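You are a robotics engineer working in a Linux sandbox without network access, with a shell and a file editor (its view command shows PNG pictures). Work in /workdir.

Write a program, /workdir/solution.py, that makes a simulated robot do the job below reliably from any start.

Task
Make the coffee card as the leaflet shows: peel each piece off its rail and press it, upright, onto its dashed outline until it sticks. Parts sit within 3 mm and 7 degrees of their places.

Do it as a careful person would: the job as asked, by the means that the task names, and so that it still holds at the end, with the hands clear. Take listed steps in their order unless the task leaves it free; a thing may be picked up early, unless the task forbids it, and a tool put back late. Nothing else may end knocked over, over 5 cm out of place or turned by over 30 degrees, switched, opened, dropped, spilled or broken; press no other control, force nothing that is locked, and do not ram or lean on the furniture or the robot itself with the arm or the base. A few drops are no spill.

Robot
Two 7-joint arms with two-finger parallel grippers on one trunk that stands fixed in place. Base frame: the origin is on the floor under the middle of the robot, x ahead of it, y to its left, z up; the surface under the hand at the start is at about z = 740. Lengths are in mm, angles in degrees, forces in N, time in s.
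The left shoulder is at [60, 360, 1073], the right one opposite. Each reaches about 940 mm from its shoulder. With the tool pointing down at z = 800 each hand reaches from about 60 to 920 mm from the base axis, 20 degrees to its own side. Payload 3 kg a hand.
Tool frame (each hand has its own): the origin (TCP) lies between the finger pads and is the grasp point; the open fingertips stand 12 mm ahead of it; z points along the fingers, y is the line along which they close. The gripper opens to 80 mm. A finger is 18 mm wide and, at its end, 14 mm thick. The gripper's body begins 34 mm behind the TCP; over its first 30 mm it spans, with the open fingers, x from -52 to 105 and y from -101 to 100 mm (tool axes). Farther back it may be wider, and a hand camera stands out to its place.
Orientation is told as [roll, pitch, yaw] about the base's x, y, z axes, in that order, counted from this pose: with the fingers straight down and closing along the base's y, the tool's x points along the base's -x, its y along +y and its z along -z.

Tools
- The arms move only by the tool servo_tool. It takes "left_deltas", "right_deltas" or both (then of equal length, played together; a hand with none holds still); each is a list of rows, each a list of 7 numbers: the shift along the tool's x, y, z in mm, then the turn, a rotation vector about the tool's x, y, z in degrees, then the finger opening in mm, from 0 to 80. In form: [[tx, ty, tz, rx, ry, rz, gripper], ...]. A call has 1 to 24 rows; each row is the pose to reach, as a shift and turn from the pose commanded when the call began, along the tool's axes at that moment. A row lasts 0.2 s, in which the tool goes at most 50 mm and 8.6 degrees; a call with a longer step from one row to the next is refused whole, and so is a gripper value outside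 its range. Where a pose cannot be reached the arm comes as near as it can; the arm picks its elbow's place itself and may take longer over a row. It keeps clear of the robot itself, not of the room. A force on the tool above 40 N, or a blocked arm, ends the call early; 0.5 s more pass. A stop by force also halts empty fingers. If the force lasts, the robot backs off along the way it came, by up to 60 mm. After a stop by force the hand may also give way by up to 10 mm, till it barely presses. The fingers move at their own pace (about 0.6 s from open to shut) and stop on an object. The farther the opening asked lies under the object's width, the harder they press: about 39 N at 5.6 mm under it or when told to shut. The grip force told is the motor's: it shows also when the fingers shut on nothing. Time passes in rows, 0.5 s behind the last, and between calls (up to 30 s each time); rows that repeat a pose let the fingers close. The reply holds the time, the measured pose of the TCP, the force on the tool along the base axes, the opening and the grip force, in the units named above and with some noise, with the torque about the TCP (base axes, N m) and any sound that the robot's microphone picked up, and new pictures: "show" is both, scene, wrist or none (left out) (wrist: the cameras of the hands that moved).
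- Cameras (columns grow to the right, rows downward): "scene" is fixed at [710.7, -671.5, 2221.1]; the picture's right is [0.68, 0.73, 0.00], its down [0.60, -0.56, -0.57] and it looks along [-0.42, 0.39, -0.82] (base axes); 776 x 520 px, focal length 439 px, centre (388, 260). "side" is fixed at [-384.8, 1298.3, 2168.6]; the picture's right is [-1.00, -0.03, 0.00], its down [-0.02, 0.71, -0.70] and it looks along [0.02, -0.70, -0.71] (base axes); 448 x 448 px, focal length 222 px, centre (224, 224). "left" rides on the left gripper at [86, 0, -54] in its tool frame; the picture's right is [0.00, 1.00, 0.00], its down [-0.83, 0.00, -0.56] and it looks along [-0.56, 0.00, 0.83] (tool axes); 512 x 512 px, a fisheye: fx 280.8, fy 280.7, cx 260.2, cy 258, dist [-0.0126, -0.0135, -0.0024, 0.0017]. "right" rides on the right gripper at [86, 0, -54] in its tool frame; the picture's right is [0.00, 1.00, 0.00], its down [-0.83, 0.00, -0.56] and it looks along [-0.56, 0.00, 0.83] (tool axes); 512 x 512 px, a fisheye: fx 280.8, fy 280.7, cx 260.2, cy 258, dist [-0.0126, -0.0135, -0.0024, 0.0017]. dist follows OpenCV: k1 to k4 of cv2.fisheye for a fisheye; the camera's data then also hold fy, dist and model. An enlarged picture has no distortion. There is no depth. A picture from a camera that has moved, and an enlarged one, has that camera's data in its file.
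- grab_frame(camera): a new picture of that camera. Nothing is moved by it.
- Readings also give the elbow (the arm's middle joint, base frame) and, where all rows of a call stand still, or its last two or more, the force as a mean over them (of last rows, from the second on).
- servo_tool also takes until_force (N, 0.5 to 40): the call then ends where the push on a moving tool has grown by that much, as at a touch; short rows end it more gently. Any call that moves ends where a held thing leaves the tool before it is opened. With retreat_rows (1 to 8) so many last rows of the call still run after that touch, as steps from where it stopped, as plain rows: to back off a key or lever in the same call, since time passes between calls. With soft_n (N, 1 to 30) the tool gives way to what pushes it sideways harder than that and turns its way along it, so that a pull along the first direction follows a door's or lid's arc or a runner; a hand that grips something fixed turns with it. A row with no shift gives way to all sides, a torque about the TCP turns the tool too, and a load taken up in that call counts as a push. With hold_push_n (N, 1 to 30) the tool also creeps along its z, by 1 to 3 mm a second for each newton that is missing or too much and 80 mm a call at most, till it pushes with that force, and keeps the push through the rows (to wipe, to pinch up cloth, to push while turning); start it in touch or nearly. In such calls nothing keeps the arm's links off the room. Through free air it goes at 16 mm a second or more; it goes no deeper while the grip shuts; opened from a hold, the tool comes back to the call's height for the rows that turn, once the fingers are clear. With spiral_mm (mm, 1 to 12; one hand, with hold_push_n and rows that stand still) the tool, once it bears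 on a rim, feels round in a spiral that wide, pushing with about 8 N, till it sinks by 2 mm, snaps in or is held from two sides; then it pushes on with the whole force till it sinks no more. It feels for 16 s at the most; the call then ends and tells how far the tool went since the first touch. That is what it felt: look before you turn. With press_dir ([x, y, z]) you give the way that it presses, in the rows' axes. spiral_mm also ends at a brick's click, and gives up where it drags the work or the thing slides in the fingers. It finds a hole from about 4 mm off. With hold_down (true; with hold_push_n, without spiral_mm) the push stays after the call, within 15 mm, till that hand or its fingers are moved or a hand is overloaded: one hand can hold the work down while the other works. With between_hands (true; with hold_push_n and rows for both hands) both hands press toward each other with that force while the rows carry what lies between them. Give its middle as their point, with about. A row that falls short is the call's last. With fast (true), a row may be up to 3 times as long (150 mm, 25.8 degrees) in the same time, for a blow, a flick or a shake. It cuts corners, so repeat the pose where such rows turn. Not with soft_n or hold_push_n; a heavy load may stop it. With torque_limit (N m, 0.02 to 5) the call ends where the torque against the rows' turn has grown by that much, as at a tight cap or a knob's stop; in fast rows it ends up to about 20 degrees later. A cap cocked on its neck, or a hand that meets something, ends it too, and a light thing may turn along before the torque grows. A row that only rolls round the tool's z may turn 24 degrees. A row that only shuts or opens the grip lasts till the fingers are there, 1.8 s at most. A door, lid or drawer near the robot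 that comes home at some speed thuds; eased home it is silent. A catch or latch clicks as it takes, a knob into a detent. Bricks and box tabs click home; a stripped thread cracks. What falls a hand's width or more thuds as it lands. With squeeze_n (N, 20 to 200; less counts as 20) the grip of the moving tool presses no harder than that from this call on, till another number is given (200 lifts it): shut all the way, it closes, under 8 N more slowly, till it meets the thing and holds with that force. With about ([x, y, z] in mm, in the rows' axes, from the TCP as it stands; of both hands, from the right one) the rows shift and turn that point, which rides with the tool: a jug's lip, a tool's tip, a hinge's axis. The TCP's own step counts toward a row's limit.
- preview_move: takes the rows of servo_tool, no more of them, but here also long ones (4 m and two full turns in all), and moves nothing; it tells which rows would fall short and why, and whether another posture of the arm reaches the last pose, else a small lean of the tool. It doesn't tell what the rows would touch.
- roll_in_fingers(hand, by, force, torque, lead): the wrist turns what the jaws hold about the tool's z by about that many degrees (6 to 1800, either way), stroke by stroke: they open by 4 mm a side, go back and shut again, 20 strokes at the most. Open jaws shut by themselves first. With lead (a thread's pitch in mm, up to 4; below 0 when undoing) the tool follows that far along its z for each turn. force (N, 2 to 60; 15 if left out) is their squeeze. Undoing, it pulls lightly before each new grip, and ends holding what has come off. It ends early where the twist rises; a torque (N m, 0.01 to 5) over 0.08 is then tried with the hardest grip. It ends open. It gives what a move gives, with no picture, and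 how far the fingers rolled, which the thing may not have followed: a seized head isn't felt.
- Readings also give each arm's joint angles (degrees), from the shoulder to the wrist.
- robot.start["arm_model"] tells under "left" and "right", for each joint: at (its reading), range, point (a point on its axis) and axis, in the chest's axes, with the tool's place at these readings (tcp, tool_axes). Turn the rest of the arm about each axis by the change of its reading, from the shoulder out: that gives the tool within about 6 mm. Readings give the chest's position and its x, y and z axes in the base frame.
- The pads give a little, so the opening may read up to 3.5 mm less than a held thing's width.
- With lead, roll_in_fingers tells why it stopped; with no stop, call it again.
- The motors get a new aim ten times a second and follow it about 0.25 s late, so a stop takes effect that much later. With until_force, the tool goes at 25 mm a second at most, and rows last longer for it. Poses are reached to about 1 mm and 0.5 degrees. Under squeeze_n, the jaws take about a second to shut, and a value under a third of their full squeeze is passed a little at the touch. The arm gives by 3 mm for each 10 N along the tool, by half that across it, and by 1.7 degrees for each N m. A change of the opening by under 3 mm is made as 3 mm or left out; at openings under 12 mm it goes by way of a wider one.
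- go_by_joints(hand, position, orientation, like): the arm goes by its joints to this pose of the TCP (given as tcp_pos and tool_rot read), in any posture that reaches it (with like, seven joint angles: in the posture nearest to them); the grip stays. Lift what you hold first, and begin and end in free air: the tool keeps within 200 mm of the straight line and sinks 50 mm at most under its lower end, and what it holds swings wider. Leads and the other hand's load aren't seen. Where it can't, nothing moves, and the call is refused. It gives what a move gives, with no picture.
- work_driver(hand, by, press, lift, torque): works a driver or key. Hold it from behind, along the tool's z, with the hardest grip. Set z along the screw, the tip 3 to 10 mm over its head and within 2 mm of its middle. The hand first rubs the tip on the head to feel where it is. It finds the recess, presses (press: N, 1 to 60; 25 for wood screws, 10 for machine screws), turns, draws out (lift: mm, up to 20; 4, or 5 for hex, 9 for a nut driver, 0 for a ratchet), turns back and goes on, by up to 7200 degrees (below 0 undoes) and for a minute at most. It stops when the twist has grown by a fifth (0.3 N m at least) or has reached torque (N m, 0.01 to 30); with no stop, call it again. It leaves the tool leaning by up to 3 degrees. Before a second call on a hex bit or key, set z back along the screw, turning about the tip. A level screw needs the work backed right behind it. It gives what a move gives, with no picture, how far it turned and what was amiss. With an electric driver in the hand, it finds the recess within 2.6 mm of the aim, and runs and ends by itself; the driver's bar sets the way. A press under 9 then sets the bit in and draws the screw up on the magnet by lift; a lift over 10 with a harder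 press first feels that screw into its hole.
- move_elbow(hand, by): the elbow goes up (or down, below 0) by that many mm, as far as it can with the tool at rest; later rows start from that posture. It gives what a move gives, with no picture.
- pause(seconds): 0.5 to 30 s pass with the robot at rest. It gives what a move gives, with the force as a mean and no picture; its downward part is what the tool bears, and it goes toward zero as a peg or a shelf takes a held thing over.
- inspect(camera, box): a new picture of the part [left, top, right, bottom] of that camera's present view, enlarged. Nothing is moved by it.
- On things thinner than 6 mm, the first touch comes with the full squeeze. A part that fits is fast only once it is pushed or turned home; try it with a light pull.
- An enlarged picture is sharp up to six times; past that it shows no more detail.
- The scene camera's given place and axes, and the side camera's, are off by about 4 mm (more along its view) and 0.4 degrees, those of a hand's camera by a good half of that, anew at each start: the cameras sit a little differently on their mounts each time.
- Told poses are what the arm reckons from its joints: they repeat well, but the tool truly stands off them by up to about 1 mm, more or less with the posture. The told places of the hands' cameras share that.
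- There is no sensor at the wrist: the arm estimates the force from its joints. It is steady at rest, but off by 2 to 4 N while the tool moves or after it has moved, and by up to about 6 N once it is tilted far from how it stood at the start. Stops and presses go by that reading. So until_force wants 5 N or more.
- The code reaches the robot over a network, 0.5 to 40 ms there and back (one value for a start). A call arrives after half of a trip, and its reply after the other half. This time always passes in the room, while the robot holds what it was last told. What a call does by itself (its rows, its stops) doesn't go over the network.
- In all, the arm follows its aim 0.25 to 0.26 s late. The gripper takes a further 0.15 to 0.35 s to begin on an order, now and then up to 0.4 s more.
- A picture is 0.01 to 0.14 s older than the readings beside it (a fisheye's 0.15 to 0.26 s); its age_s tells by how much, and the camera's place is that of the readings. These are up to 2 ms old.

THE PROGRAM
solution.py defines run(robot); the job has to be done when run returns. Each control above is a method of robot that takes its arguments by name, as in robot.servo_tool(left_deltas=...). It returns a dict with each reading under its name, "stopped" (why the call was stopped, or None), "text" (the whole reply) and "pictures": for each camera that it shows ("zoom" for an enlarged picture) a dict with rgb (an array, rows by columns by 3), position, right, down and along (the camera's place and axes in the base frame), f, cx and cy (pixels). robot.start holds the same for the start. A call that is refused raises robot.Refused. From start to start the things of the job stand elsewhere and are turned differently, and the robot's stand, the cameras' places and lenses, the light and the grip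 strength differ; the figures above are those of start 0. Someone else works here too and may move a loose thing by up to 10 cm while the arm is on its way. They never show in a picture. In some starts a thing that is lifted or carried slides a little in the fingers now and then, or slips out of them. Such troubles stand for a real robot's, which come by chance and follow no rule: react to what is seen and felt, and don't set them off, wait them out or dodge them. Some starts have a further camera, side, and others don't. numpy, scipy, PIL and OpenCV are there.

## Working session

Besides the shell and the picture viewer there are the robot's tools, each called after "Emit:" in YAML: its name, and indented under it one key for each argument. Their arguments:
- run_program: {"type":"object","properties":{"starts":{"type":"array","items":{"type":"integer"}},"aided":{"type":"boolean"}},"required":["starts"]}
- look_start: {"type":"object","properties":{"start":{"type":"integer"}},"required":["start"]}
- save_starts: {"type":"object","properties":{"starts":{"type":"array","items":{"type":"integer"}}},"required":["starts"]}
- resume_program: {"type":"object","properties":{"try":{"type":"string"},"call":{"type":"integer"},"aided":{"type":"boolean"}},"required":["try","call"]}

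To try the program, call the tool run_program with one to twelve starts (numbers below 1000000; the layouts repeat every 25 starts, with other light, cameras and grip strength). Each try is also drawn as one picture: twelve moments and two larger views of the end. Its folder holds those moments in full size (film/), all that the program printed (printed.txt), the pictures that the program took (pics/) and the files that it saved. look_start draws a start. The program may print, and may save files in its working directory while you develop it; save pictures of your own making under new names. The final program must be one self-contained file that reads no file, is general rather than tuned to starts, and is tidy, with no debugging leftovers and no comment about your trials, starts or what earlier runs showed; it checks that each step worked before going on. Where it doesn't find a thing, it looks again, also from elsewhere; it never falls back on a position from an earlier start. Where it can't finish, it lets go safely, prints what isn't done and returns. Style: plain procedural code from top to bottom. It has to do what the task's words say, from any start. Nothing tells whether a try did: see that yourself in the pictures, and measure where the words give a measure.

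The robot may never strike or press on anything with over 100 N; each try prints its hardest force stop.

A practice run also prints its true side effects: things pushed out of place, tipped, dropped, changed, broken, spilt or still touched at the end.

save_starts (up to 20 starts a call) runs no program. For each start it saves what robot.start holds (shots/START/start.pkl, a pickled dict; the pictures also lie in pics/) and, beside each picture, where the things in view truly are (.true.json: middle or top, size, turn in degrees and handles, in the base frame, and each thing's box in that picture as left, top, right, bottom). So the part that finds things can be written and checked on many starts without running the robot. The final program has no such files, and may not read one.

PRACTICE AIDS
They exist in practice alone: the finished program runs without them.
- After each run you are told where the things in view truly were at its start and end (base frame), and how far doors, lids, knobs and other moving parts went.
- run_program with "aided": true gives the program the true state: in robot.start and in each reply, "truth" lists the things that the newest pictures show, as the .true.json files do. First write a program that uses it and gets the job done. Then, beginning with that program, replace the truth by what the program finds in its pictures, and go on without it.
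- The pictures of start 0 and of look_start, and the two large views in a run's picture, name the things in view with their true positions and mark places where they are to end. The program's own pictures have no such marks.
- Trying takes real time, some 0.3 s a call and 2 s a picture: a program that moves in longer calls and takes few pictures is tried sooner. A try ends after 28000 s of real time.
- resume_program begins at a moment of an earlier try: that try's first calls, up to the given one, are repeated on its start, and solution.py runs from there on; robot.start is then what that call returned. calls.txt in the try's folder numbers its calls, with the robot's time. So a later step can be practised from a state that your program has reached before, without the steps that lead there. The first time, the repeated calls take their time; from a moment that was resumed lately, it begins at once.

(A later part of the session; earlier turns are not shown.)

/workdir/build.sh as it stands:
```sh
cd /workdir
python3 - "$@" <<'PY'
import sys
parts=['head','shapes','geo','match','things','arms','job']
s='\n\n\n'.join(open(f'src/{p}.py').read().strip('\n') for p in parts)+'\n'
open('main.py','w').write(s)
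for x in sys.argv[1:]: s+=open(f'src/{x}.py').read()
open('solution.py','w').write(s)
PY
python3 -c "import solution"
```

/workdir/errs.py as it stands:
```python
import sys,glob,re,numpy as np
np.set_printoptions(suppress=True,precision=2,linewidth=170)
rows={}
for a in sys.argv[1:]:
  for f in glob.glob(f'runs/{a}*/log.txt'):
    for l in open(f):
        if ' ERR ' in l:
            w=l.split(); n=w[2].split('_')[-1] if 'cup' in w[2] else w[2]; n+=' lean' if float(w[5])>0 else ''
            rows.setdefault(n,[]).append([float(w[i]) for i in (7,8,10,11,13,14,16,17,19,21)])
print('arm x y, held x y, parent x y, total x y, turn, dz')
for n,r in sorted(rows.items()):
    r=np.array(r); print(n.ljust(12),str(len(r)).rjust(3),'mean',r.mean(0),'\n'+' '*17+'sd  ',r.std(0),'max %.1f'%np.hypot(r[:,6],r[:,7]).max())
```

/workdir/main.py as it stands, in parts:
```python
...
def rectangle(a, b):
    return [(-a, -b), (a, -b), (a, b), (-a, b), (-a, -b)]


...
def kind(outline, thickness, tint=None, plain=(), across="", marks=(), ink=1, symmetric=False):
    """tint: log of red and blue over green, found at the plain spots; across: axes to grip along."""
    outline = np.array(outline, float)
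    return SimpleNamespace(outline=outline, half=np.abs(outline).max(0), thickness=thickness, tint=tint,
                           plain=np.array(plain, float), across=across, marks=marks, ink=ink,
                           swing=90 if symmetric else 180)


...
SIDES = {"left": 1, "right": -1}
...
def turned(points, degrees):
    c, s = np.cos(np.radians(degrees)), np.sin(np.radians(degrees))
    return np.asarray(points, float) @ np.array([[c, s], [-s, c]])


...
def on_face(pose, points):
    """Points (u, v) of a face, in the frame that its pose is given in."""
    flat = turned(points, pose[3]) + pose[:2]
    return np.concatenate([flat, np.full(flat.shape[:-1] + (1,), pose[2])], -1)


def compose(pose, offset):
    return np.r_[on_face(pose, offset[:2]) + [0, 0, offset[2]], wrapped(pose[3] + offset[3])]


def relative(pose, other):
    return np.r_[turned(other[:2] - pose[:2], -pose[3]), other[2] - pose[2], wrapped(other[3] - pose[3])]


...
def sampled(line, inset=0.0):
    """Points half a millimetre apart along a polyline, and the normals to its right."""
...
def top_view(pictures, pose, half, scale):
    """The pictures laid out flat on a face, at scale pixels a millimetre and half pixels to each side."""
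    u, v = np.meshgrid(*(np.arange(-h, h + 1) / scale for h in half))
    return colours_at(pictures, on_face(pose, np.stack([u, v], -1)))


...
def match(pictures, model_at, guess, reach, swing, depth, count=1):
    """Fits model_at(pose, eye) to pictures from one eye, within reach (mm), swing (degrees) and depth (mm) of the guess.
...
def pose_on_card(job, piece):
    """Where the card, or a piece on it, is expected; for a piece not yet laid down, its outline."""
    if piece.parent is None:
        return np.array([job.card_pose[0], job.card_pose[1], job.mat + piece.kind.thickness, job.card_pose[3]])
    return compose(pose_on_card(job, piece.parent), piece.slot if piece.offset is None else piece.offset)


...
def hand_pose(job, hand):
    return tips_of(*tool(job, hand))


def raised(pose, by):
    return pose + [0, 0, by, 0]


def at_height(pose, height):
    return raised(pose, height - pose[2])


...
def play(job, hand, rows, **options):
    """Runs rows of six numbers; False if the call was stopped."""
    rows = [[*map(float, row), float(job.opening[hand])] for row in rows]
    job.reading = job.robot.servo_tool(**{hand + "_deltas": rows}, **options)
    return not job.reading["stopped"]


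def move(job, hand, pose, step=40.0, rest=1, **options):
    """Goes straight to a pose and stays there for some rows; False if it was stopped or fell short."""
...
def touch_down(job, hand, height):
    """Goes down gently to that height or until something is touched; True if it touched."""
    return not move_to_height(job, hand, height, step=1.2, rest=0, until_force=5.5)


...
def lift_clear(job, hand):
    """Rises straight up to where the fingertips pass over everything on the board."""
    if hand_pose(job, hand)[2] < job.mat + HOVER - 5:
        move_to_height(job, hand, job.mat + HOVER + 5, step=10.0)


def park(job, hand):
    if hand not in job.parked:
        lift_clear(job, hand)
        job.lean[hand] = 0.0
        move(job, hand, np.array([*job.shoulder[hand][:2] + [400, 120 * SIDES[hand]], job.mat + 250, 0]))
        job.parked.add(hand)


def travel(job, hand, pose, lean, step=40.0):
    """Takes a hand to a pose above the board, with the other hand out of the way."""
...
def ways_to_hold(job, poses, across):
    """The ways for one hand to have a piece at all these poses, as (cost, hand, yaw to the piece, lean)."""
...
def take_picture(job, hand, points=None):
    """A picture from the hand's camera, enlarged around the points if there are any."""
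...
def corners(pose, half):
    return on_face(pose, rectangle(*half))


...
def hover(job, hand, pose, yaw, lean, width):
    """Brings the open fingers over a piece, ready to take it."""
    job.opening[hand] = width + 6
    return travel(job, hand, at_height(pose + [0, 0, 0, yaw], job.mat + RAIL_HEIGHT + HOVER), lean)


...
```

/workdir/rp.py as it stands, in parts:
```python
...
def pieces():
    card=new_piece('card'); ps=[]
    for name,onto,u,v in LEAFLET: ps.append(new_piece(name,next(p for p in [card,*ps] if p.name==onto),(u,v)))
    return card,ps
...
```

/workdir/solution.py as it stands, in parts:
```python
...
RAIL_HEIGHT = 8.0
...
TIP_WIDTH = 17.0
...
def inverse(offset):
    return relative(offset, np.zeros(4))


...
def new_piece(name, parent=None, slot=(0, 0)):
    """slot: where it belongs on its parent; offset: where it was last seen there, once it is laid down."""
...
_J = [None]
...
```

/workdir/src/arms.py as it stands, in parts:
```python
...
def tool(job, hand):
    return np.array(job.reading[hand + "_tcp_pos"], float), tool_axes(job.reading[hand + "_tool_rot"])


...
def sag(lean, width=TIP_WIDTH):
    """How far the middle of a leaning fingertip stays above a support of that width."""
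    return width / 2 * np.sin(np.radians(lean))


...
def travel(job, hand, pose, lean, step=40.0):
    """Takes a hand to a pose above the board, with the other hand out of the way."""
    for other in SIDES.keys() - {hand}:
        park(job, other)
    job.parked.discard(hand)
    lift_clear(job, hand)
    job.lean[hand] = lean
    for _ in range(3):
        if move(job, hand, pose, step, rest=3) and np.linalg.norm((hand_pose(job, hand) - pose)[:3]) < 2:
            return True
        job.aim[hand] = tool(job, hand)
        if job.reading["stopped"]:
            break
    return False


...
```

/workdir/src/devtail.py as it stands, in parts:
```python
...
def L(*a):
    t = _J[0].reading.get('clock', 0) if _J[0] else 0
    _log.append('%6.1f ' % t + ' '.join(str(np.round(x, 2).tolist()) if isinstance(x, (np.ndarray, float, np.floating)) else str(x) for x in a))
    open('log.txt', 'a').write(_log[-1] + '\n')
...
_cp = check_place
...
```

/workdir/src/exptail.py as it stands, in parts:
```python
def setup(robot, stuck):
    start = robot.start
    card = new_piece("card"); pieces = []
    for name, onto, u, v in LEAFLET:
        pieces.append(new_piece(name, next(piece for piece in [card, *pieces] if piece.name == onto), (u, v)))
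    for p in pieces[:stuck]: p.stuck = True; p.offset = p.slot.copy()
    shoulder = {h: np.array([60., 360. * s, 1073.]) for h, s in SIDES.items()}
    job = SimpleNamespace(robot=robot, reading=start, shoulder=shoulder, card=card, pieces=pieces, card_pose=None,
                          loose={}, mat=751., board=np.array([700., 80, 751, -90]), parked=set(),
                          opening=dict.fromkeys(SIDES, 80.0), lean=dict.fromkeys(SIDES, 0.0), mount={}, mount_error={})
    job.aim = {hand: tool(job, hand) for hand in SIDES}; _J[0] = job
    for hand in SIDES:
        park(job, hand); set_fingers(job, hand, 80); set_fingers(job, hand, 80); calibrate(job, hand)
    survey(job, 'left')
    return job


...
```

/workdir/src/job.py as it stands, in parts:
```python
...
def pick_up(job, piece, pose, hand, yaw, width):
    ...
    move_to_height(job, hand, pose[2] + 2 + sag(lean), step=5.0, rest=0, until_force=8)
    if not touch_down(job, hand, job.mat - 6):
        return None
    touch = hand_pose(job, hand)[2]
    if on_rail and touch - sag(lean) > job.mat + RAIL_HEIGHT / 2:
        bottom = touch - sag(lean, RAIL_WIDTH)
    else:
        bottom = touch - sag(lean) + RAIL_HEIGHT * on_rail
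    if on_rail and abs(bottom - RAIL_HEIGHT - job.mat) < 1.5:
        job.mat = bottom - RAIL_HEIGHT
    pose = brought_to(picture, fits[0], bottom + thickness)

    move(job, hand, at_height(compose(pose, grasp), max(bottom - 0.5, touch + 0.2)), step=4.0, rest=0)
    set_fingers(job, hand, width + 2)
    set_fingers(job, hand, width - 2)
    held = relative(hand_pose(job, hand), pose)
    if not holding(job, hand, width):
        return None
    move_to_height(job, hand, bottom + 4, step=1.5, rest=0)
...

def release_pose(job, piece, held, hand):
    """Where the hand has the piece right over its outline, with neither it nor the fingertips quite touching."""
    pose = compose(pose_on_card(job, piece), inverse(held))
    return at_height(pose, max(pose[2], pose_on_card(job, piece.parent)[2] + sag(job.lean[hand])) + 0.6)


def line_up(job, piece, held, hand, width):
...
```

```bash
cd /workdir; awk '/press \.\.\./{c++} c==7' runs/021_start2/log.txt | sed -n 1,14p | cut -c1-170; echo; awk '/press \.\.\./{c++} c==12' runs/021_start2/log.txt | sed -n 1,14p | cut -c1-170; echo;  awk '/press \.\.\./{c++} c==9' runs/021_start2/log.txt | sed -n 1,14p | cut -c1-170
```

```text
 349.2   press ...
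 351.3          l 2 [652.7, 78.8, 784.2, -89.9] err [0.1, -0.3, 0.4, -0.1] F [0.5, 1.3, 0.3] gap 0.0 29.9  
 352.0          l 1 [651.8, 79.9, 766.6, -89.9] err [-0.4, 0.1, -0.2, 0.2] F [1.8, 0.7, 0.3] gap 0.0 30.3  
 353.4          l 4 [652.3, 79.8, 760.1, -90.4] err [0.1, -0.0, 0.3, -0.3] F [1.7, 1.1, 0.6] gap 0.0 30.3  
 355.4          l 9 [652.4, 79.6, 756.5, -90.4] err [0.2, -0.2, 6.7, -0.3] F [1.3, 1.4, -0.3] gap 0.0 30.1 stopped in row 7 (left hand): TOUCH 
 358.3          l 12 [652.5, 79.5, 756.3, -90.4] err [1.9, -1.0, 7.3, -0.3] F [1.8, 1.9, 11.8] gap 0.0 30.1  
 360.2          l 7 [652.5, 79.5, 756.3, -90.4] err [2.4, -1.2, 9.3, -0.3] F [0.1, 2.9, 16.1] gap 0.0 30.5  
 361.6          l 4 [652.5, 79.7, 756.5, -90.4] err [0.3, -0.1, 0.0, -0.3] F [1.0, 1.8, -0.2] gap 0.0 30.5  
 362.7          l 3 [652.3, 79.7, 766.9, -90.4] err [0.0, -0.1, 0.1, -0.3] F [0.4, 1.6, -1.4] gap 0.0 30.0  
 364.1          l 4 [651.9, 80.4, 782.0, -90.4] err [-0.2, 0.6, 0.2, -0.3] F [-0.4, 1.9, 0.7] gap 60.4 0.0  
 364.1   press => True P
 364.1   check_place ...
 364.1     fit white panel pic 43 [0.85] [647.24, 61.07, 753.8, -90.12] dz 0.0 guess [647.25, 60.83, 753.8, -90.11] t 0.2
 364.1     fit white panel pic 43 [0.86, 0.48, 0.44] [647.24, 61.08, 753.8, -90.12] dz 0.0 guess [647.25, 60.83, 753.8, -90.11] t 0.4

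 547.5   press ...
 549.2          r 2 [651.4, 34.0, 785.3, 90.6] err [0.1, 0.4, 0.4, -0.1] F [-0.1, 1.1, 0.6] gap 0.0 29.0  
 550.0          r 1 [651.0, 33.4, 770.8, 89.7] err [0.2, -0.2, -0.1, -0.3] F [-0.2, -2.2, -0.4] gap 0.0 29.3  
 551.3          r 4 [651.1, 33.5, 764.5, 89.7] err [0.3, -0.1, 0.6, -0.3] F [0.0, 0.0, 0.5] gap 0.0 29.7  
 553.3          r 9 [651.0, 33.7, 760.5, 89.7] err [0.1, 0.1, 6.6, -0.3] F [-0.4, 0.4, -0.6] gap 0.0 29.9 stopped in row 7 (right hand): TOUCH 
 556.2          r 12 [651.0, 33.8, 760.3, 89.7] err [1.7, 1.2, 7.3, -0.3] F [0.3, -0.4, 10.3] gap 0.0 29.3  
 558.2          r 7 [651.1, 33.8, 760.2, 89.7] err [2.2, 1.5, 9.2, -0.3] F [-1.2, -1.7, 14.0] gap 0.0 29.5  
 559.5          r 4 [651.0, 33.8, 760.5, 89.7] err [0.1, 0.2, 0.0, -0.3] F [-0.2, 0.4, -0.4] gap 0.0 29.4  
 560.7          r 3 [651.2, 33.4, 770.6, 89.7] err [0.3, -0.2, -0.3, -0.3] F [1.4, -0.6, -0.7] gap 0.0 29.9  
 562.0          r 4 [651.3, 33.9, 785.5, 89.7] err [0.5, 0.3, -0.4, -0.3] F [-0.7, -0.9, 1.9] gap 23.0 0.1  
 562.0   press => True P
 562.0   check_place ...
 562.0     fit teal cup pic 68 [0.74] [650.79, 32.1, 757.9, -90.13] dz 0.0 guess [651.04, 31.86, 757.9, -90.15] t 0.1
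 562.0     fit teal cup pic 68 [0.74, 0.26, 0.24] [650.79, 32.1, 757.9, -90.12] dz 0.0 guess [651.04, 31.86, 757.9, -90.15] t 0.2

 428.7   press ...
 430.6          r 2 [699.7, 34.6, 784.7, 3.0] err [0.4, -0.2, -0.1, -0.3] F [0.2, -1.0, 1.1] gap 0.0 28.8  
 431.4          r 1 [700.2, 35.0, 767.9, -0.0] err [-0.3, -0.1, 0.1, 0.2] F [1.8, -0.3, -0.2] gap 0.0 29.0  
 432.7          r 4 [700.0, 35.4, 760.6, -0.0] err [-0.5, 0.3, -0.2, 0.2] F [-0.1, 0.8, 0.6] gap 0.0 28.3  
 434.6          r 9 [700.9, 35.8, 757.6, -0.0] err [0.5, 0.7, 6.8, 0.2] F [-0.2, -0.4, 0.8] gap 0.0 28.7 stopped in row 7 (right hand): TOUCH 
 437.6          r 12 [700.6, 35.5, 757.4, -0.4] err [1.7, 1.3, 7.3, -0.2] F [-1.3, -1.0, 10.8] gap 0.0 28.6  
 439.5          r 7 [700.6, 35.5, 757.4, -0.4] err [2.2, 1.5, 9.3, -0.2] F [-3.3, -2.1, 14.2] gap 0.0 28.8  
 440.9          r 4 [700.3, 35.4, 757.6, -0.5] err [-0.1, 0.1, 0.0, -0.3] F [-1.3, -1.8, 0.9] gap 0.0 28.9  
 442.0          r 3 [700.2, 35.3, 767.1, -0.5] err [-0.2, 0.0, -0.7, -0.3] F [0.7, -3.3, -1.2] gap 0.0 28.8  
 443.4          r 4 [700.7, 34.6, 782.5, -0.5] err [0.3, -0.4, -0.3, -0.3] F [-0.2, -1.8, 0.6] gap 40.0 0.1  
 443.4   press => True P
 443.4   check_place ...
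 443.4     fit tan panel pic 53 [0.75] [708.28, 62.15, 754.8, -90.04] dz 0.0 guess [708.28, 61.9, 754.8, -90.04] t 0.2
 443.4     fit tan panel pic 53 [0.75, 0.56, 0.51] [708.28, 62.15, 754.8, -90.04] dz 0.0 guess [708.28, 61.9, 754.8, -90.04] t 0.3
```

```bash
cd /workdir; cat > src/bondtail.py <<'E'


def _overview(job):
    job.opening['left'] = 80.0
    if not hasattr(job, 'ov'): job.ov = np.array([job.card_pose[0] - 45, job.card_pose[1], job.mat + 150, 0]); job.ovpose = pose_on_card(job, job.card)
    travel(job, 'left', job.ov, 0.0); play(job, 'left', np.zeros((2, 6)))
    return take_picture(job, 'left', corners(job.ovpose, job.card.kind.half + 18))


def _mask(job, piece, shape, scale, half):
    def poly(p, grow):
        pts = sampled(p.kind.outline, -grow)[0] if p.kind.half.min() < 25 else np.array(rectangle(*p.kind.half + grow))
        q = relative(job.ovpose, pose_on_card(job, p))
        m = np.zeros(shape, np.uint8); cv2.fillPoly(m, [np.rint(on_face(q, pts)[:, :2] * scale + half).astype(np.int32)], 1); return m > 0
    if piece is None:
        return poly(job.card, 16) & ~poly(job.card, 3)
    m = poly(piece, 1.0 if piece.parent is None else 0.7)
    for c in piece.children: m &= ~poly(c, 2.5 if piece.parent is not None and piece.kind.half.min() > 25 else 1.5 if piece.parent is not None else 2.5)
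    if piece.parent is None:
        u, v = np.meshgrid(*(np.arange(-h, h + 1) / scale for h in half)); m &= (np.abs(u) < 68) | (np.abs(v) < 42)
    return m


def _shift(job, a, b, piece):
    scale, half = 4, np.array([440, 340])
    pose = at_height(job.ovpose, pose_on_card(job, piece)[2] if piece else job.mat)
    (A, sa), (B, sb) = (top_view([p], pose, half, scale) for p in (a, b))
    A, B = (np.log(X + 20) for X in (A, B))
    m = _mask(job, piece, A.shape[:2], scale, half) & cv2.erode((sa & sb).astype(np.uint8), np.ones((15, 15))).astype(bool)
    B = B + np.median((A - B)[m], 0)
    d = np.zeros(2); U, V = np.meshgrid(np.arange(A.shape[1], dtype=np.float32), np.arange(A.shape[0], dtype=np.float32))
    for s in (4, 2, 1.2):
        As, Bs = (cv2.GaussianBlur(X, (0, 0), s) for X in (A, B))
        gv, gu = np.gradient(As, axis=(0, 1)); G = np.c_[gu[m].ravel(), gv[m].ravel()]
        for _ in range(8):
            W = cv2.remap(Bs, U + np.float32(d[0]), V + np.float32(d[1]), cv2.INTER_LINEAR)
            d -= np.linalg.lstsq(G, (W - As)[m].ravel(), rcond=None)[0]
    return d / scale


def nudge(job, piece, sign):
    pose = pose_on_card(job, piece); axis = piece.kind.across[0]
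    cost, hand, yaw, lean = min(w for w in ways_to_hold(job, [pose], axis) if w[1] == 'left') if any(w[1] == 'left' and w[3] == 0 for w in ways_to_hold(job, [pose], axis)) else min(ways_to_hold(job, [pose], axis))
    k = 1 if axis == 'v' else 0
    width = 2 * piece.kind.half[k]
    hover(job, hand, pose, yaw, lean, width); _cp(job, piece, hand)
    if piece.offset is None: piece.offset = piece.slot.copy()
    pose = pose_on_card(job, piece)
    g = compose(pose, np.array([0, 0, 0, yaw])); along = turned(np.eye(2)[k] * sign, pose[3])
    move(job, hand, raised(g, 10), step=10.); move(job, hand, raised(g, 2), step=4.); touch_down(job, hand, g[2] - 8)
    g = at_height(g, hand_pose(job, hand)[2] + 1.0); move(job, hand, g, step=2.); out = []
    for d in [2.0] + list(np.arange(2.6, 5.6, 0.3)):
        move(job, hand, g + np.r_[along * d, 0, 0], step=0.5, rest=2)
        f = -np.array(job.reading[hand + '_ft_force'][:2]) @ along; at = (hand_pose(job, hand) - g)[:2] @ along
        out.append((at, f))
        if at > 3.9 or f - out[0][1] > 2.0: break
    move(job, hand, g + np.r_[along, 0, 0], step=1., rest=1); lift_clear(job, hand)
    return k, out[-1][0], max(f for _, f in out) - out[0][1]


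def bond_test(job, order=(12, 11, 6, 5, 10, 7, 8, 9)):
    a = _overview(job); signs = [1, 1]; out = []
    for i in order:
        piece = job.pieces[i]
        if not piece.stuck: continue
        k = 1 if piece.kind.across[0] == 'v' else 0
        k, at, f = nudge(job, piece, signs[k]); b = _overview(job)
        ref = _shift(job, a, b, None); chain = []; p = piece
        while p: chain.append((_shift(job, a, b, p) - ref)[k] * signs[k]); p = p.parent
        s = '%s%s%s at%.1f F%.1f: %s' % (piece.name[:5], '-+'[signs[k] > 0], 'uv'[k], at, f, '/'.join('%.2f' % c for c in chain))
        L('BOND', s, 'ref', ref); out.append(s); a = b
        if chain[-1] > 0.25 or f > 1.5: signs[k] *= -1
    print('\n'.join(out))


def after(job):
    bond_test(job)
    for hand in SIDES: park(job, hand)
E
cat > src/exp1.py <<'E'


def run(robot):
    job = setup(robot, 13)
    bond_test(job)
    for hand in SIDES: park(job, hand)
E
sh build.sh devtail exptail bondtail exp1
```

```text
(no output)
```

Emit:
resume_program:
  try: "021_start2"
  call: 416

```text
start 2: the program ran to its end; ended at 843 s after 167 calls; force stops 0; side effects: none; picture: runs/027_start2/film.png
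truly, at the start (base frame, mm): tan ribbed panel middle [680.0, 285.0, 760.0], turned -90.0 degrees; white lower panel middle [585.0, 285.0, 760.0], turned -90.0 degrees; red cup cutout middle [595.0, -165.0, 761.0], turned -90.0 degrees; steam cutout middle [680.0, -166.0, 761.0], turned -90.0 degrees; teal cup cutout middle [595.0, -220.0, 761.0], turned -90.0 degrees; steam cutout middle [680.0, -221.0, 761.0], turned -90.0 degrees; yellow cup cutout middle [595.0, -110.0, 761.0], turned -90.0 degrees; steam cutout middle [680.0, -111.0, 761.0], turned -90.0 degrees; oval coffee label middle [770.0, 330.0, 761.0], turned -90.0 degrees; pink greeting banner middle [770.0, 240.0, 761.0], turned -90.0 degrees; large brown card middle [680.0, 60.0, 751.0], turned -90.0 degrees; green project board middle [680.0, 60.0, 749.0], turned -90.0 degrees
truly, at the end (base frame, mm): tan ribbed panel middle [707.0, 61.0, 753.0], turned -90.0 degrees; white lower panel middle [646.0, 61.0, 753.0], turned -90.0 degrees; red cup cutout middle [652.0, 126.0, 755.0], turned -90.0 degrees; steam cutout middle [698.0, -4.0, 755.0], turned -91.0 degrees; small heart cutout middle [651.0, -2.0, 758.0], turned -90.0 degrees; teal cup cutout middle [651.0, 32.0, 755.0], turned -90.0 degrees; steam cutout middle [699.0, 34.0, 755.0], turned -91.0 degrees; small heart cutout middle [651.0, 34.0, 758.0], turned -89.0 degrees; yellow cup cutout middle [651.0, -5.0, 755.0], turned -90.0 degrees; steam cutout middle [699.0, 126.0, 755.0], turned -91.0 degrees; small heart cutout middle [652.0, 127.0, 758.0], turned -90.0 degrees; oval coffee label middle [651.0, 79.0, 755.0], turned -90.0 degrees; pink greeting banner middle [716.0, 80.0, 755.0], turned -90.0 degrees
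heart+v at4.6 F2.1: 1.11/1.13/1.07/1.09
heart-v at4.0 F0.0: 1.17/1.15/1.14/1.11
oval+v at4.6 F0.5: 1.17/1.18/1.12
banne-v at5.6 F2.0: 3.53/1.70/1.20
heart+v at4.4 F0.1: 1.12/1.11/0.79/0.73
steam+u at4.2 F0.8: 1.61/0.19/0.31
steam-u at4.9 F0.1: 1.39/1.11/1.00
steam+u at4.1 F0.0: 1.29/1.14/1.05
```

```bash
cd /workdir; python3 errs.py 021 | tail -40; cat runs/021_start1/sum.txt; grep ERR runs/021_start1/log.txt | cut -c1-170
```

```text
arm x y, held x y, parent x y, total x y, turn, dz
banner         6 mean [-0.07 -0.    0.26  0.17  0.06 -0.02  0.25  0.15  0.28 -0.13] 
                 sd   [0.32 0.41 0.17 0.2  0.15 0.16 0.32 0.36 0.5  0.28] max 1.0
cup           19 mean [-0.15  0.18  0.14  0.01 -0.1  -0.02 -0.1   0.16  0.01  0.15] 
                 sd   [0.25 0.23 0.82 0.16 0.32 0.12 0.72 0.2  0.2  0.34] max 2.7
heart         15 mean [-0.12  0.07  0.61 -0.03  0.02 -0.08  0.51 -0.03 -0.22  0.02] 
                 sd   [0.35 0.4  0.72 0.23 0.25 0.2  0.84 0.48 1.04 0.33] max 2.6
heart lean     5 mean [ 0.08  0.22  0.   -0.02  0.15 -0.04  0.23  0.17  0.56 -0.12] 
                 sd   [0.34 0.22 0.51 0.18 0.22 0.12 0.71 0.25 0.84 0.25] max 1.5
oval           6 mean [ 0.05 -0.04  0.23 -0.1   0.16  0.12  0.44 -0.02  0.06 -0.07] 
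                 sd   [0.25 0.33 0.17 0.07 0.2  0.09 0.28 0.36 0.2  0.51] max 1.0
steam         15 mean [-0.21  0.04  0.13 -0.17  0.14 -0.16  0.05 -0.28 -0.04  0.01] 
                 sd   [0.43 0.27 0.38 0.31 0.26 0.24 0.61 0.28 0.25 0.27] max 1.5
steam lean     3 mean [-0.04 -0.16  0.85  0.1  -0.42 -0.06  0.4  -0.13  0.   -0.07] 
                 sd   [0.5  0.21 0.08 0.47 0.23 0.21 0.28 0.4  0.34 0.08] max 0.9
tan_panel      6 mean [ 0.19  0.24 -0.15  0.28  0.19  0.53  0.23  1.04 -0.    1.05] 
                 sd   [0.22 0.18 0.23 0.22 0.14 0.63 0.24 0.71 0.15 0.16] max 1.9
white_panel    6 mean [-0.19 -0.07  0.33  0.08  0.12 -0.12  0.26 -0.11 -0.07  0.18] 
                 sd   [0.32 0.24 0.49 0.15 0.23 0.18 0.47 0.3  0.2  0.41] max 1.1
S 
white panel l/0/0 -0.5,-0.1,-0.1 P -0.4,-0.3,-0.1 
tan panel l/0/0 0.2,0.5,0.1 P 0.2,0.5,0.0 
yellow cup l/0/0 -0.2,0.4,-0.0 P -0.2,0.3,-0.2 
teal cup l/0/0 LINEFAIL S 
teal cup l/0/0 2.7,0.6,-0.6 
teal cup l/0/0 -0.4,0.2,-0.0 P -0.3,0.2,-0.0 
red cup l/0/0 -0.4,0.1,0.2 P -0.3,0.1,0.1 
banner l/0/0 -0.1,0.2,1.1 P -0.1,0.1,1.2 
oval l/0/0 -0.3,0.1,-0.1 P -0.2,0.1,-0.0 
steam l/90/0 0.7,0.2,0.3 P 0.6,0.2,0.2 
steam l/90/0 0.2,-1.5,0.1 P 0.2,-1.5,-0.0 
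steam l/90/0 0.2,-0.9,-0.5 P 0.2,-0.9,-0.3 
heart l/0/5 -1.4,0.5,1.6 P -1.4,0.5,1.5 
heart r/180/0 2.4,0.2,1.2 
heart l/0/0 -0.9,-0.1,-1.1 P -0.9,-0.1,-1.1 
heart r/180/0 2.6,-0.1,-0.2 
heart l/0/0 -0.3,0.1,1.3 P -0.3,0.0,1.1 -0.9,-0.1,-1.0 0.1,0.1,1.1 0.3,-1.4,-0.1 -0.4,0.3,0.0
  53.4   ERR white_panel left -90 0 arm 0.17 -0.43 held 0.07 0.28 parent 0.23 0.02 total 0.47 -0.13 turn -0.11 dz -0.1
 115.4   ERR tan_panel left -90 0 arm 0.08 0.08 held -0.56 0.17 parent 0.3 0.23 total -0.18 0.48 turn 0.11 dz 1.2
 175.6   ERR yellow_cup left -90 0 arm -0.43 0.38 held 0.39 0.25 parent 0.21 -0.25 total 0.17 0.37 turn -0.04 dz 0.3
 245.0   ERR teal_cup left -90 0 arm 0.03 0.74 held -2.89 0.13 parent 0.2 -0.29 total -2.66 0.58 turn -0.6 dz 1.2
 265.9   ERR teal_cup left -90 0 arm -0.27 0.06 held 0.51 0.15 parent 0.12 -0.03 total 0.36 0.18 turn -0.04 dz -0.1
 304.1   ERR red_cup left -90 0 arm -0.13 0.18 held 0.01 -0.1 parent 0.5 0.0 total 0.38 0.09 turn 0.22 dz 0.1
 341.2   ERR banner left -89 0 arm 0.02 -0.29 held 0.08 0.47 parent -0.01 -0.03 total 0.09 0.15 turn 1.11 dz 0.2
 379.6   ERR oval left -90 0 arm 0.17 0.21 held 0.01 -0.12 parent 0.09 0.0 total 0.27 0.1 turn -0.08 dz 0.5
 416.8   ERR steam left 2 0 arm 0.6 0.4 held -1.03 -0.68 parent 0.26 -0.43 total -0.16 -0.71 turn 0.31 dz 0.1
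 453.0   ERR steam left 3 0 arm 0.52 -0.07 held 0.49 0.41 parent 0.52 -0.42 total 1.53 -0.08 turn 0.09 dz 0.1
 489.3   ERR steam left 3 0 arm 0.34 0.25 held 0.38 -0.21 parent 0.22 -0.18 total 0.95 -0.14 turn -0.49 dz -0.1
 528.8   ERR heart left -88 5 arm 0.62 0.52 held 0.6 0.11 parent 0.17 -0.11 total 1.39 0.52 turn 1.61 dz -0.5
 569.9   ERR heart right 93 0 arm -0.28 0.08 held 2.53 0.03 parent 0.15 -0.16 total 2.4 -0.05 turn 1.22 dz -0.41
 595.8   ERR heart left -90 0 arm 0.36 0.16 held 0.46 0.01 parent 0.08 -0.29 total 0.9 -0.13 turn -1.07 dz 0.79
 636.4   ERR heart right 88 0 arm 0.46 0.08 held 1.81 -0.29 parent 0.29 0.19 total 2.56 -0.03 turn -0.17 dz -0.31
 662.7   ERR heart left -88 0 arm -0.59 -0.3 held 1.02 0.37 parent -0.12 -0.01 total 0.31 0.07 turn 1.27 dz -0.31
```

```bash
cd /workdir; grep -n "calibrate =>" runs/021_start*/log.txt | cut -c1-140; awk '$1>=538 && $1<=571' runs/021_start1/log.txt | cut -c1-190
```

```text
runs/021_start1/log.txt:2:   0.0   calibrate => True [0.94] [5.13, -0.5, -3.92]
runs/021_start1/log.txt:4:   0.0   calibrate => True [0.9] [2.39, -0.67, -3.18]
runs/021_start14/log.txt:2:   0.0   calibrate => True [0.94] [-1.64, -0.97, -1.96]
runs/021_start14/log.txt:4:   0.0   calibrate => True [0.93] [1.79, -1.25, -6.06]
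runs/021_start2/log.txt:2:   0.0   calibrate => True [0.93] [1.86, 0.14, -3.81]
runs/021_start2/log.txt:4:   0.0   calibrate => True [0.93] [2.1, -0.08, -2.6]
runs/021_start24/log.txt:2:   0.0   calibrate => True [0.92] [-2.72, 2.2, 0.95]
runs/021_start24/log.txt:4:   0.0   calibrate => True [0.93] [-3.62, -1.68, -1.36]
runs/021_start5/log.txt:2:   0.0   calibrate => True [0.91] [-3.49, -0.39, 4.21]
runs/021_start5/log.txt:4:   0.0   calibrate => True [0.93] [2.23, -1.04, -0.92]
runs/021_start7/log.txt:2:   0.0   calibrate => True [0.93] [1.35, -1.28, -1.48]
runs/021_start7/log.txt:4:   0.0   calibrate => True [0.94] [-0.79, -2.9, 2.46]
 538.7          l 4 [659.5, 229.9, 760.2, -88.1] err [0.2, 0.1, 0.0, 0.1] F [0.7, -0.7, 2.7] gap 0.0 19.2  
 539.9          l 3 [659.5, 230.2, 771.4, -88.1] err [0.2, 0.4, 0.4, 0.1] F [-0.1, -0.7, -1.7] gap 0.0 19.5  
 541.2          l 4 [658.9, 229.7, 785.5, -88.1] err [-0.3, 0.1, -0.5, 0.1] F [1.1, -2.3, 0.9] gap 23.1 0.1  
 541.2   press => True P
 541.2   check_place ...
 541.2     fit red cup pic 75 [0.74] [659.02, 226.36, 758.01, -89.83] dz 0.0 guess [659.23, 226.39, 758.01, -89.83] t 0.1
 541.2     fit red cup pic 75 [0.75, 0.29, 0.27] [659.02, 226.36, 758.01, -89.83] dz 0.0 guess [659.23, 226.39, 758.01, -89.83] t 0.2
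 541.2     fit heart pic 75 [0.95] [658.99, 229.54, 761.01, -88.34] dz 0.0 guess [658.52, 228.15, 761.01, -89.83] t 0.1
 541.2   check_place => True -1.4,0.5,1.5
 541.2   choose ...
 541.2   choose => 
 544.7          l 13 [458.6, 479.2, 1001.5, 0.2] err [-1.3, -0.9, -0.5, 0.2] F [-0.1, -1.1, 0.9] gap 23.1 0.2  
 548.5          r 16 [762.3, -122.0, 784.1, 90.5] err [-1.6, 0.5, -0.9, 0.2] F [-0.3, -0.6, -0.8] gap 17.8 0.2  
 548.5   pick_up ...
 548.5     fit heart pic 76 [0.77] [761.24, -119.93, 762.2, -89.98] dz 2.18 guess [763.89, -122.53, 760.01, -89.69] t 0.1
 549.5          r 2 [760.3, -120.6, 772.9, 90.5] err [-0.9, 0.1, -0.1, 0.5] F [0.3, 0.1, -0.5] gap 17.8 0.0  
 550.5          r 2 [760.4, -120.5, 764.3, 90.5] err [-0.6, 0.2, -0.7, 0.5] F [-0.9, 0.4, -0.6] gap 17.8 0.0  
 554.2          r 16 [760.5, -120.6, 750.0, 90.2] err [-0.4, 0.0, 4.0, 0.2] F [-0.2, -0.8, 0.7] gap 17.8 0.1 stopped in row 16 (right hand): TOUCH 
 555.1          r 2 [760.8, -118.0, 757.6, 90.1] err [-0.5, 0.7, 0.1, 0.1] F [-0.6, -1.0, -0.6] gap 17.8 0.0  
 556.1          r 2 [760.7, -118.0, 757.4, 90.2] err [-0.6, 0.7, -0.1, 0.2] F [-0.4, -1.1, -0.5] gap 13.9 0.1  
 557.0          r 2 [760.8, -118.0, 757.5, 90.2] err [-0.5, 0.7, 0.0, 0.2] F [-0.5, -1.1, -0.6] gap 11.0 16.5  
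 558.3          r 3 [760.7, -118.3, 762.4, 90.1] err [-0.4, 0.2, 0.4, 0.1] F [-0.3, -1.1, -1.0] gap 11.0 16.5  
 559.5          r 3 [760.7, -118.2, 785.1, 90.1] err [-0.3, 0.3, 0.1, 0.1] F [1.1, -0.5, -1.4] gap 11.0 16.1  
 559.5   pick_up => [-0.73, -0.45, 3.5, 179.82] mat 752.01 
 559.5   line_up ...
 562.8          r 14 [657.3, 135.4, 783.7, 90.6] err [-0.9, -0.6, 0.1, 0.3] F [0.5, -0.6, -0.7] gap 11.0 17.2  
 562.8     fit heart pic 77 [0.34] [656.69, 135.61, 787.2, -92.42] dz 0.0 guess [657.75, 134.72, 787.2, -89.58] t 0.0
 562.8     fit heart pic 77 [0.36, 0.34, 0.19] [655.19, 123.17, 787.2, -98.46] dz 0.0 guess [657.75, 134.72, 787.2, -89.58] t 0.1
 562.8     held heart pic 77 shift [0.91, 1.06, 0.0, -2.83] now [0.18, 0.61, 3.5, 176.98]
 562.8     fit teal cup pic 77 [0.59] [656.17, 131.79, 758.01, -90.05] dz 0.0 guess [659.18, 133.5, 758.01, -89.93] t 0.1
 562.8     fit teal cup pic 77 [0.62, 0.25, 0.21] [656.18, 131.79, 758.01, -90.0] dz 0.0 guess [659.18, 133.5, 758.01, -89.93] t 0.2
 562.8   line_up => [0.18, 0.61, 3.5, 176.98] 
 562.8   lay_down ...
 564.1          r 2 [655.8, 133.0, 772.3, 92.9] err [-0.5, -0.4, -0.3, -0.1] F [1.0, -0.2, 0.0] gap 11.0 16.6  
 565.7          r 5 [656.1, 133.6, 762.3, 92.9] err [-0.2, 0.2, 0.2, -0.1] F [0.8, -0.6, -0.2] gap 11.0 16.9  
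 565.7     fit heart pic 78 [0.61] [655.36, 133.64, 765.8, -88.89] dz 0.0 guess [655.48, 133.77, 765.8, -90.12] t 0.0
 565.7     fit heart pic 78 [0.59, 0.27, 0.26] [655.36, 133.64, 765.8, -88.85] dz 0.0 guess [655.48, 133.77, 765.8, -90.12] t 0.1
 565.7     held heart pic 78 shift [-0.12, 0.13, 0.0, 1.23] now [0.05, 0.74, 3.5, 178.21]
 567.0          r 3 [656.2, 133.7, 758.2, 92.9] err [-0.1, 0.3, -0.4, -0.1] F [0.3, 0.0, -0.2] gap 11.0 16.6  
 567.0   lay_down => True 
 568.1          r 2 [656.3, 133.7, 758.4, 92.9] err [0.0, 0.3, -0.2, -0.1] F [0.5, -0.2, -0.4] gap 18.0 0.0  
 569.9          r 6 [655.9, 133.5, 785.1, 92.9] err [-0.4, 0.0, 0.1, -0.1] F [0.8, 0.7, -0.7] gap 18.0 0.1  
 569.9   check_place ...
 569.9     fit teal cup pic 79 [0.58] [656.0, 131.93, 758.01, -90.26] dz 0.0 guess [656.17, 131.79, 758.01, -90.05] t 0.1
 569.9     fit teal cup pic 79 [0.59, 0.26, 0.24] [656.0, 131.93, 758.01, -90.26] dz 0.0 guess [656.17, 131.79, 758.01, -90.05] t 0.1
 569.9     fit heart pic 79 [0.94] [655.68, 131.34, 761.01, -89.04] dz 0.0 guess [655.51, 133.73, 761.01, -90.26] t 0.1
 569.9   check_place => True 2.4,0.2,1.2
 569.9   ERR heart right 93 0 arm -0.28 0.08 held 2.53 0.03 parent 0.15 -0.16 total 2.4 -0.05 turn 1.22 dz -0.41
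 569.9   choose ...
 569.9   choose => 
```

```bash
cd /workdir; for s in 1 2 5 7 14 24; do echo start $s; grep -h "pick_up =>" runs/021_start$s/log.txt | sed 's/.*mat //' | tr '\n' ' '; echo; python3 - $s <<'E'
import sys,re
L=open(f'runs/021_start{sys.argv[1]}/log.txt').read().split('\n')
H={'white':3,'tan':3,'yellow':6,'teal':6,'red':6,'banner':6,'oval':6,'steam':6,'heart':9}
out=[];inp=False
for l in L:
    m=re.search(r'choose => ?$',l)
    if re.match(r'^(white|tan|yellow|teal|red|banner|oval|steam|heart)',l): name=l.split()[0]; way=l.split()[-1]
    if 'press ...' in l: inp=True
    if 'press =>' in l: inp=False
    if inp and 'TOUCH' in l:
        z=float(re.search(r'\[([^\]]*)\]',l).group(1).split(',')[2]); lean=float(way.split('/')[-1])
        out.append('%s:%.1f'%(way,z-H[name]))
print(' '.join(out))
E
done
```

```text
start 1
751.8  751.7  751.7  751.7  751.7  751.7  751.7  751.8  751.8  751.9  751.9  751.8  752.01  752.01  752.01  752.01  752.01  
l/0/0:751.4 l/0/0:751.3 l/0/0:751.4 l/0/0:751.5 l/0/0:751.7 l/0/0:751.5 l/0/0:751.2 l/0/0:751.6 l/0/0:751.4 l/0/0:751.5 l/0/0:751.4 l/90/0:751.5 l/90/0:751.5 l/90/0:751.5 l/0/5:751.2 l/0/0:751.4 l/0/0:751.6
start 2
750.9  750.4  751.8  751.6  750.6  750.6  750.8  750.7  751.8  751.7  751.9  751.9  751.9  
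l/0/0:750.3 l/0/0:750.3 l/0/0:750.3 l/0/0:750.3 l/0/0:750.3 l/0/0:750.3 r/180/0:751.4 r/180/0:751.5 l/0/0:750.4 l/0/0:750.3 l/0/0:750.5 l/90/0:750.3 r/90/0:751.6 r/90/0:751.6 r/180/0:751.4 r/180/0:751.5 r/180/0:751.5
start 5
751.0  750.8  750.5  750.6  750.6  750.8  750.6  750.5  750.6  750.2  750.2  750.0  750.3  
l/0/0:750.6 l/0/0:750.5 l/0/0:750.2 l/0/0:750.5 l/0/0:750.5 l/0/0:750.6 r/180/0:750.0 r/180/0:749.9 l/0/0:750.4 l/0/0:750.3 l/0/0:750.5 l/90/0:750.4 r/90/0:749.9 r/90/0:750.1 r/180/0:749.6 r/180/0:749.8 r/180/0:749.8
start 7
751.1  751.2  751.2 PICKFAIL 750.9  751.2  751.1  751.1  750.9  751.2  751.2  750.91  751.2  751.01  750.74  
l/0/0:750.9 l/0/0:750.8 l/0/0:750.8 l/0/0:751.1 l/0/0:750.8 l/0/0:750.8 l/0/0:751.0 l/0/0:751.0 l/0/0:750.6 l/0/0:750.7 l/0/0:750.8 l/90/0:751.0 l/90/0:750.7 l/90/15:750.8 l/90/15:750.7 r/180/10:751.9 r/90/5:750.6
start 14
750.9  750.9  750.7  750.7  750.8  750.8  750.8  750.58  750.74  750.8  750.92  750.6  750.8  
l/0/0:750.6 l/0/0:750.7 l/0/0:750.6 l/0/0:750.4 l/0/0:750.4 l/0/0:750.5 r/180/0:750.4 r/180/0:750.5 l/0/0:750.5 l/0/0:750.5 l/0/0:750.6 l/90/10:750.3 r/90/5:751.3 r/90/0:750.4 r/180/10:751.9 r/180/0:750.3 r/180/0:750.5
start 24
751.0  750.9  751.1  751.2  751.1  751.1  751.0  751.1  751.0  751.0  751.2  751.2  751.4  
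l/0/0:750.8 l/0/0:750.7 l/0/0:750.9 l/0/0:750.9 l/0/0:750.8 l/0/0:750.9 l/0/0:750.6 l/0/0:750.9 l/0/0:750.8 l/0/0:751.0 l/0/0:750.8 l/90/0:750.8 l/90/0:750.8 l/90/0:750.7 l/0/0:750.8 r/180/0:750.9 r/180/0:750.8
```

```bash
cd /workdir; python3 - <<'E'
import re
p='src/job.py'; s=open(p).read()
s=s.replace('''    if on_rail and abs(bottom - RAIL_HEIGHT - job.mat) < 1.5:
        job.mat = bottom - RAIL_HEIGHT
''','''    if on_rail and abs(bottom - RAIL_HEIGHT - job.mat) < 1.8:
        job.mat = job.mat_felt[hand] = bottom - RAIL_HEIGHT
''')
s=s.replace('''    pose = compose(pose_on_card(job, piece), inverse(held))
    return at_height(pose, max(pose[2], pose_on_card(job, piece.parent)[2] + sag(job.lean[hand])) + 0.6)
''','''    pose = compose(pose_on_card(job, piece), inverse(held))
    floor = max(pose_on_card(job, other)[2] for other in under_fingers(piece))
    return at_height(pose, max(pose[2], floor + sag(job.lean[hand])) + 0.6)
''')
s=s.replace('''def release_pose(job, piece, held, hand):''','''def under_fingers(piece):
    """What the fingertips come down over when the piece is laid down: its parent and any close neighbours."""
    footprint = np.where([axis == piece.kind.across[0] for axis in "uv"], piece.kind.half + TIP_WIDTH, TIP_WIDTH / 2)
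    return [piece.parent] + [other for other in piece.parent.children if other.stuck
                             and (np.abs(other.slot - piece.slot)[:2] < footprint + other.kind.half).all()]


def release_pose(job, piece, held, hand):''')
s=s.replace('''    job.aim = {hand: tool(job, hand) for hand in SIDES}
''','''    job.aim = {hand: tool(job, hand) for hand in SIDES}
    job.mat_felt = dict.fromkeys(SIDES, job.mat)
''')
open(p,'w').write(s)
p='src/arms.py'; s=open(p).read()
s=s.replace('''    job.parked.discard(hand)
    lift_clear(job, hand)
    job.lean[hand] = lean
''','''    job.parked.discard(hand)
    lift_clear(job, hand)
    job.lean[hand], job.mat = lean, job.mat_felt[hand]
''')
open(p,'w').write(s)
p='src/exptail.py'; s=open(p).read()
s=s.replace("; _J[0] = job\n","; _J[0] = job; job.mat_felt = dict.fromkeys(SIDES, job.mat)\n")
open(p,'w').write(s)
E
grep -n "mat_felt" src/*.py | cut -c1-150; sh build.sh devtail bondtail; python3 - <<'E'
import solution as S
card=S.new_piece('card'); ps=[]
for n,o,u,v in S.LEAFLET: ps.append(S.new_piece(n,next(p for p in [card,*ps] if p.name==o),(u,v)))
for p in ps:
    print(p.name,[o.name for o in S.under_fingers(p)]); p.stuck=True
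E
grep -l LINEFAIL runs/0{19,20,21}*/sum.txt | while read f; do echo $f; grep -n "FAIL" $f; done
```

```text
src/arms.py:97:    job.lean[hand], job.mat = lean, job.mat_felt[hand]
src/exptail.py:13:    job.aim = {hand: tool(job, hand) for hand in SIDES}; _J[0] = job; job.mat_felt = dict.fromkeys(SIDES, job.mat)
src/job.py:90:        job.mat = job.mat_felt[hand] = bottom - RAIL_HEIGHT
src/job.py:281:    job.mat_felt = dict.fromkeys(SIDES, job.mat)
white panel ['card']
tan panel ['card', 'white panel']
yellow cup ['white panel']
teal cup ['white panel']
red cup ['white panel']
banner ['tan panel']
oval ['white panel']
steam ['tan panel']
steam ['tan panel']
steam ['tan panel']
heart ['red cup']
heart ['teal cup']
heart ['yellow cup']
runs/021_start1/sum.txt
5:teal cup l/0/0 LINEFAIL S 
```

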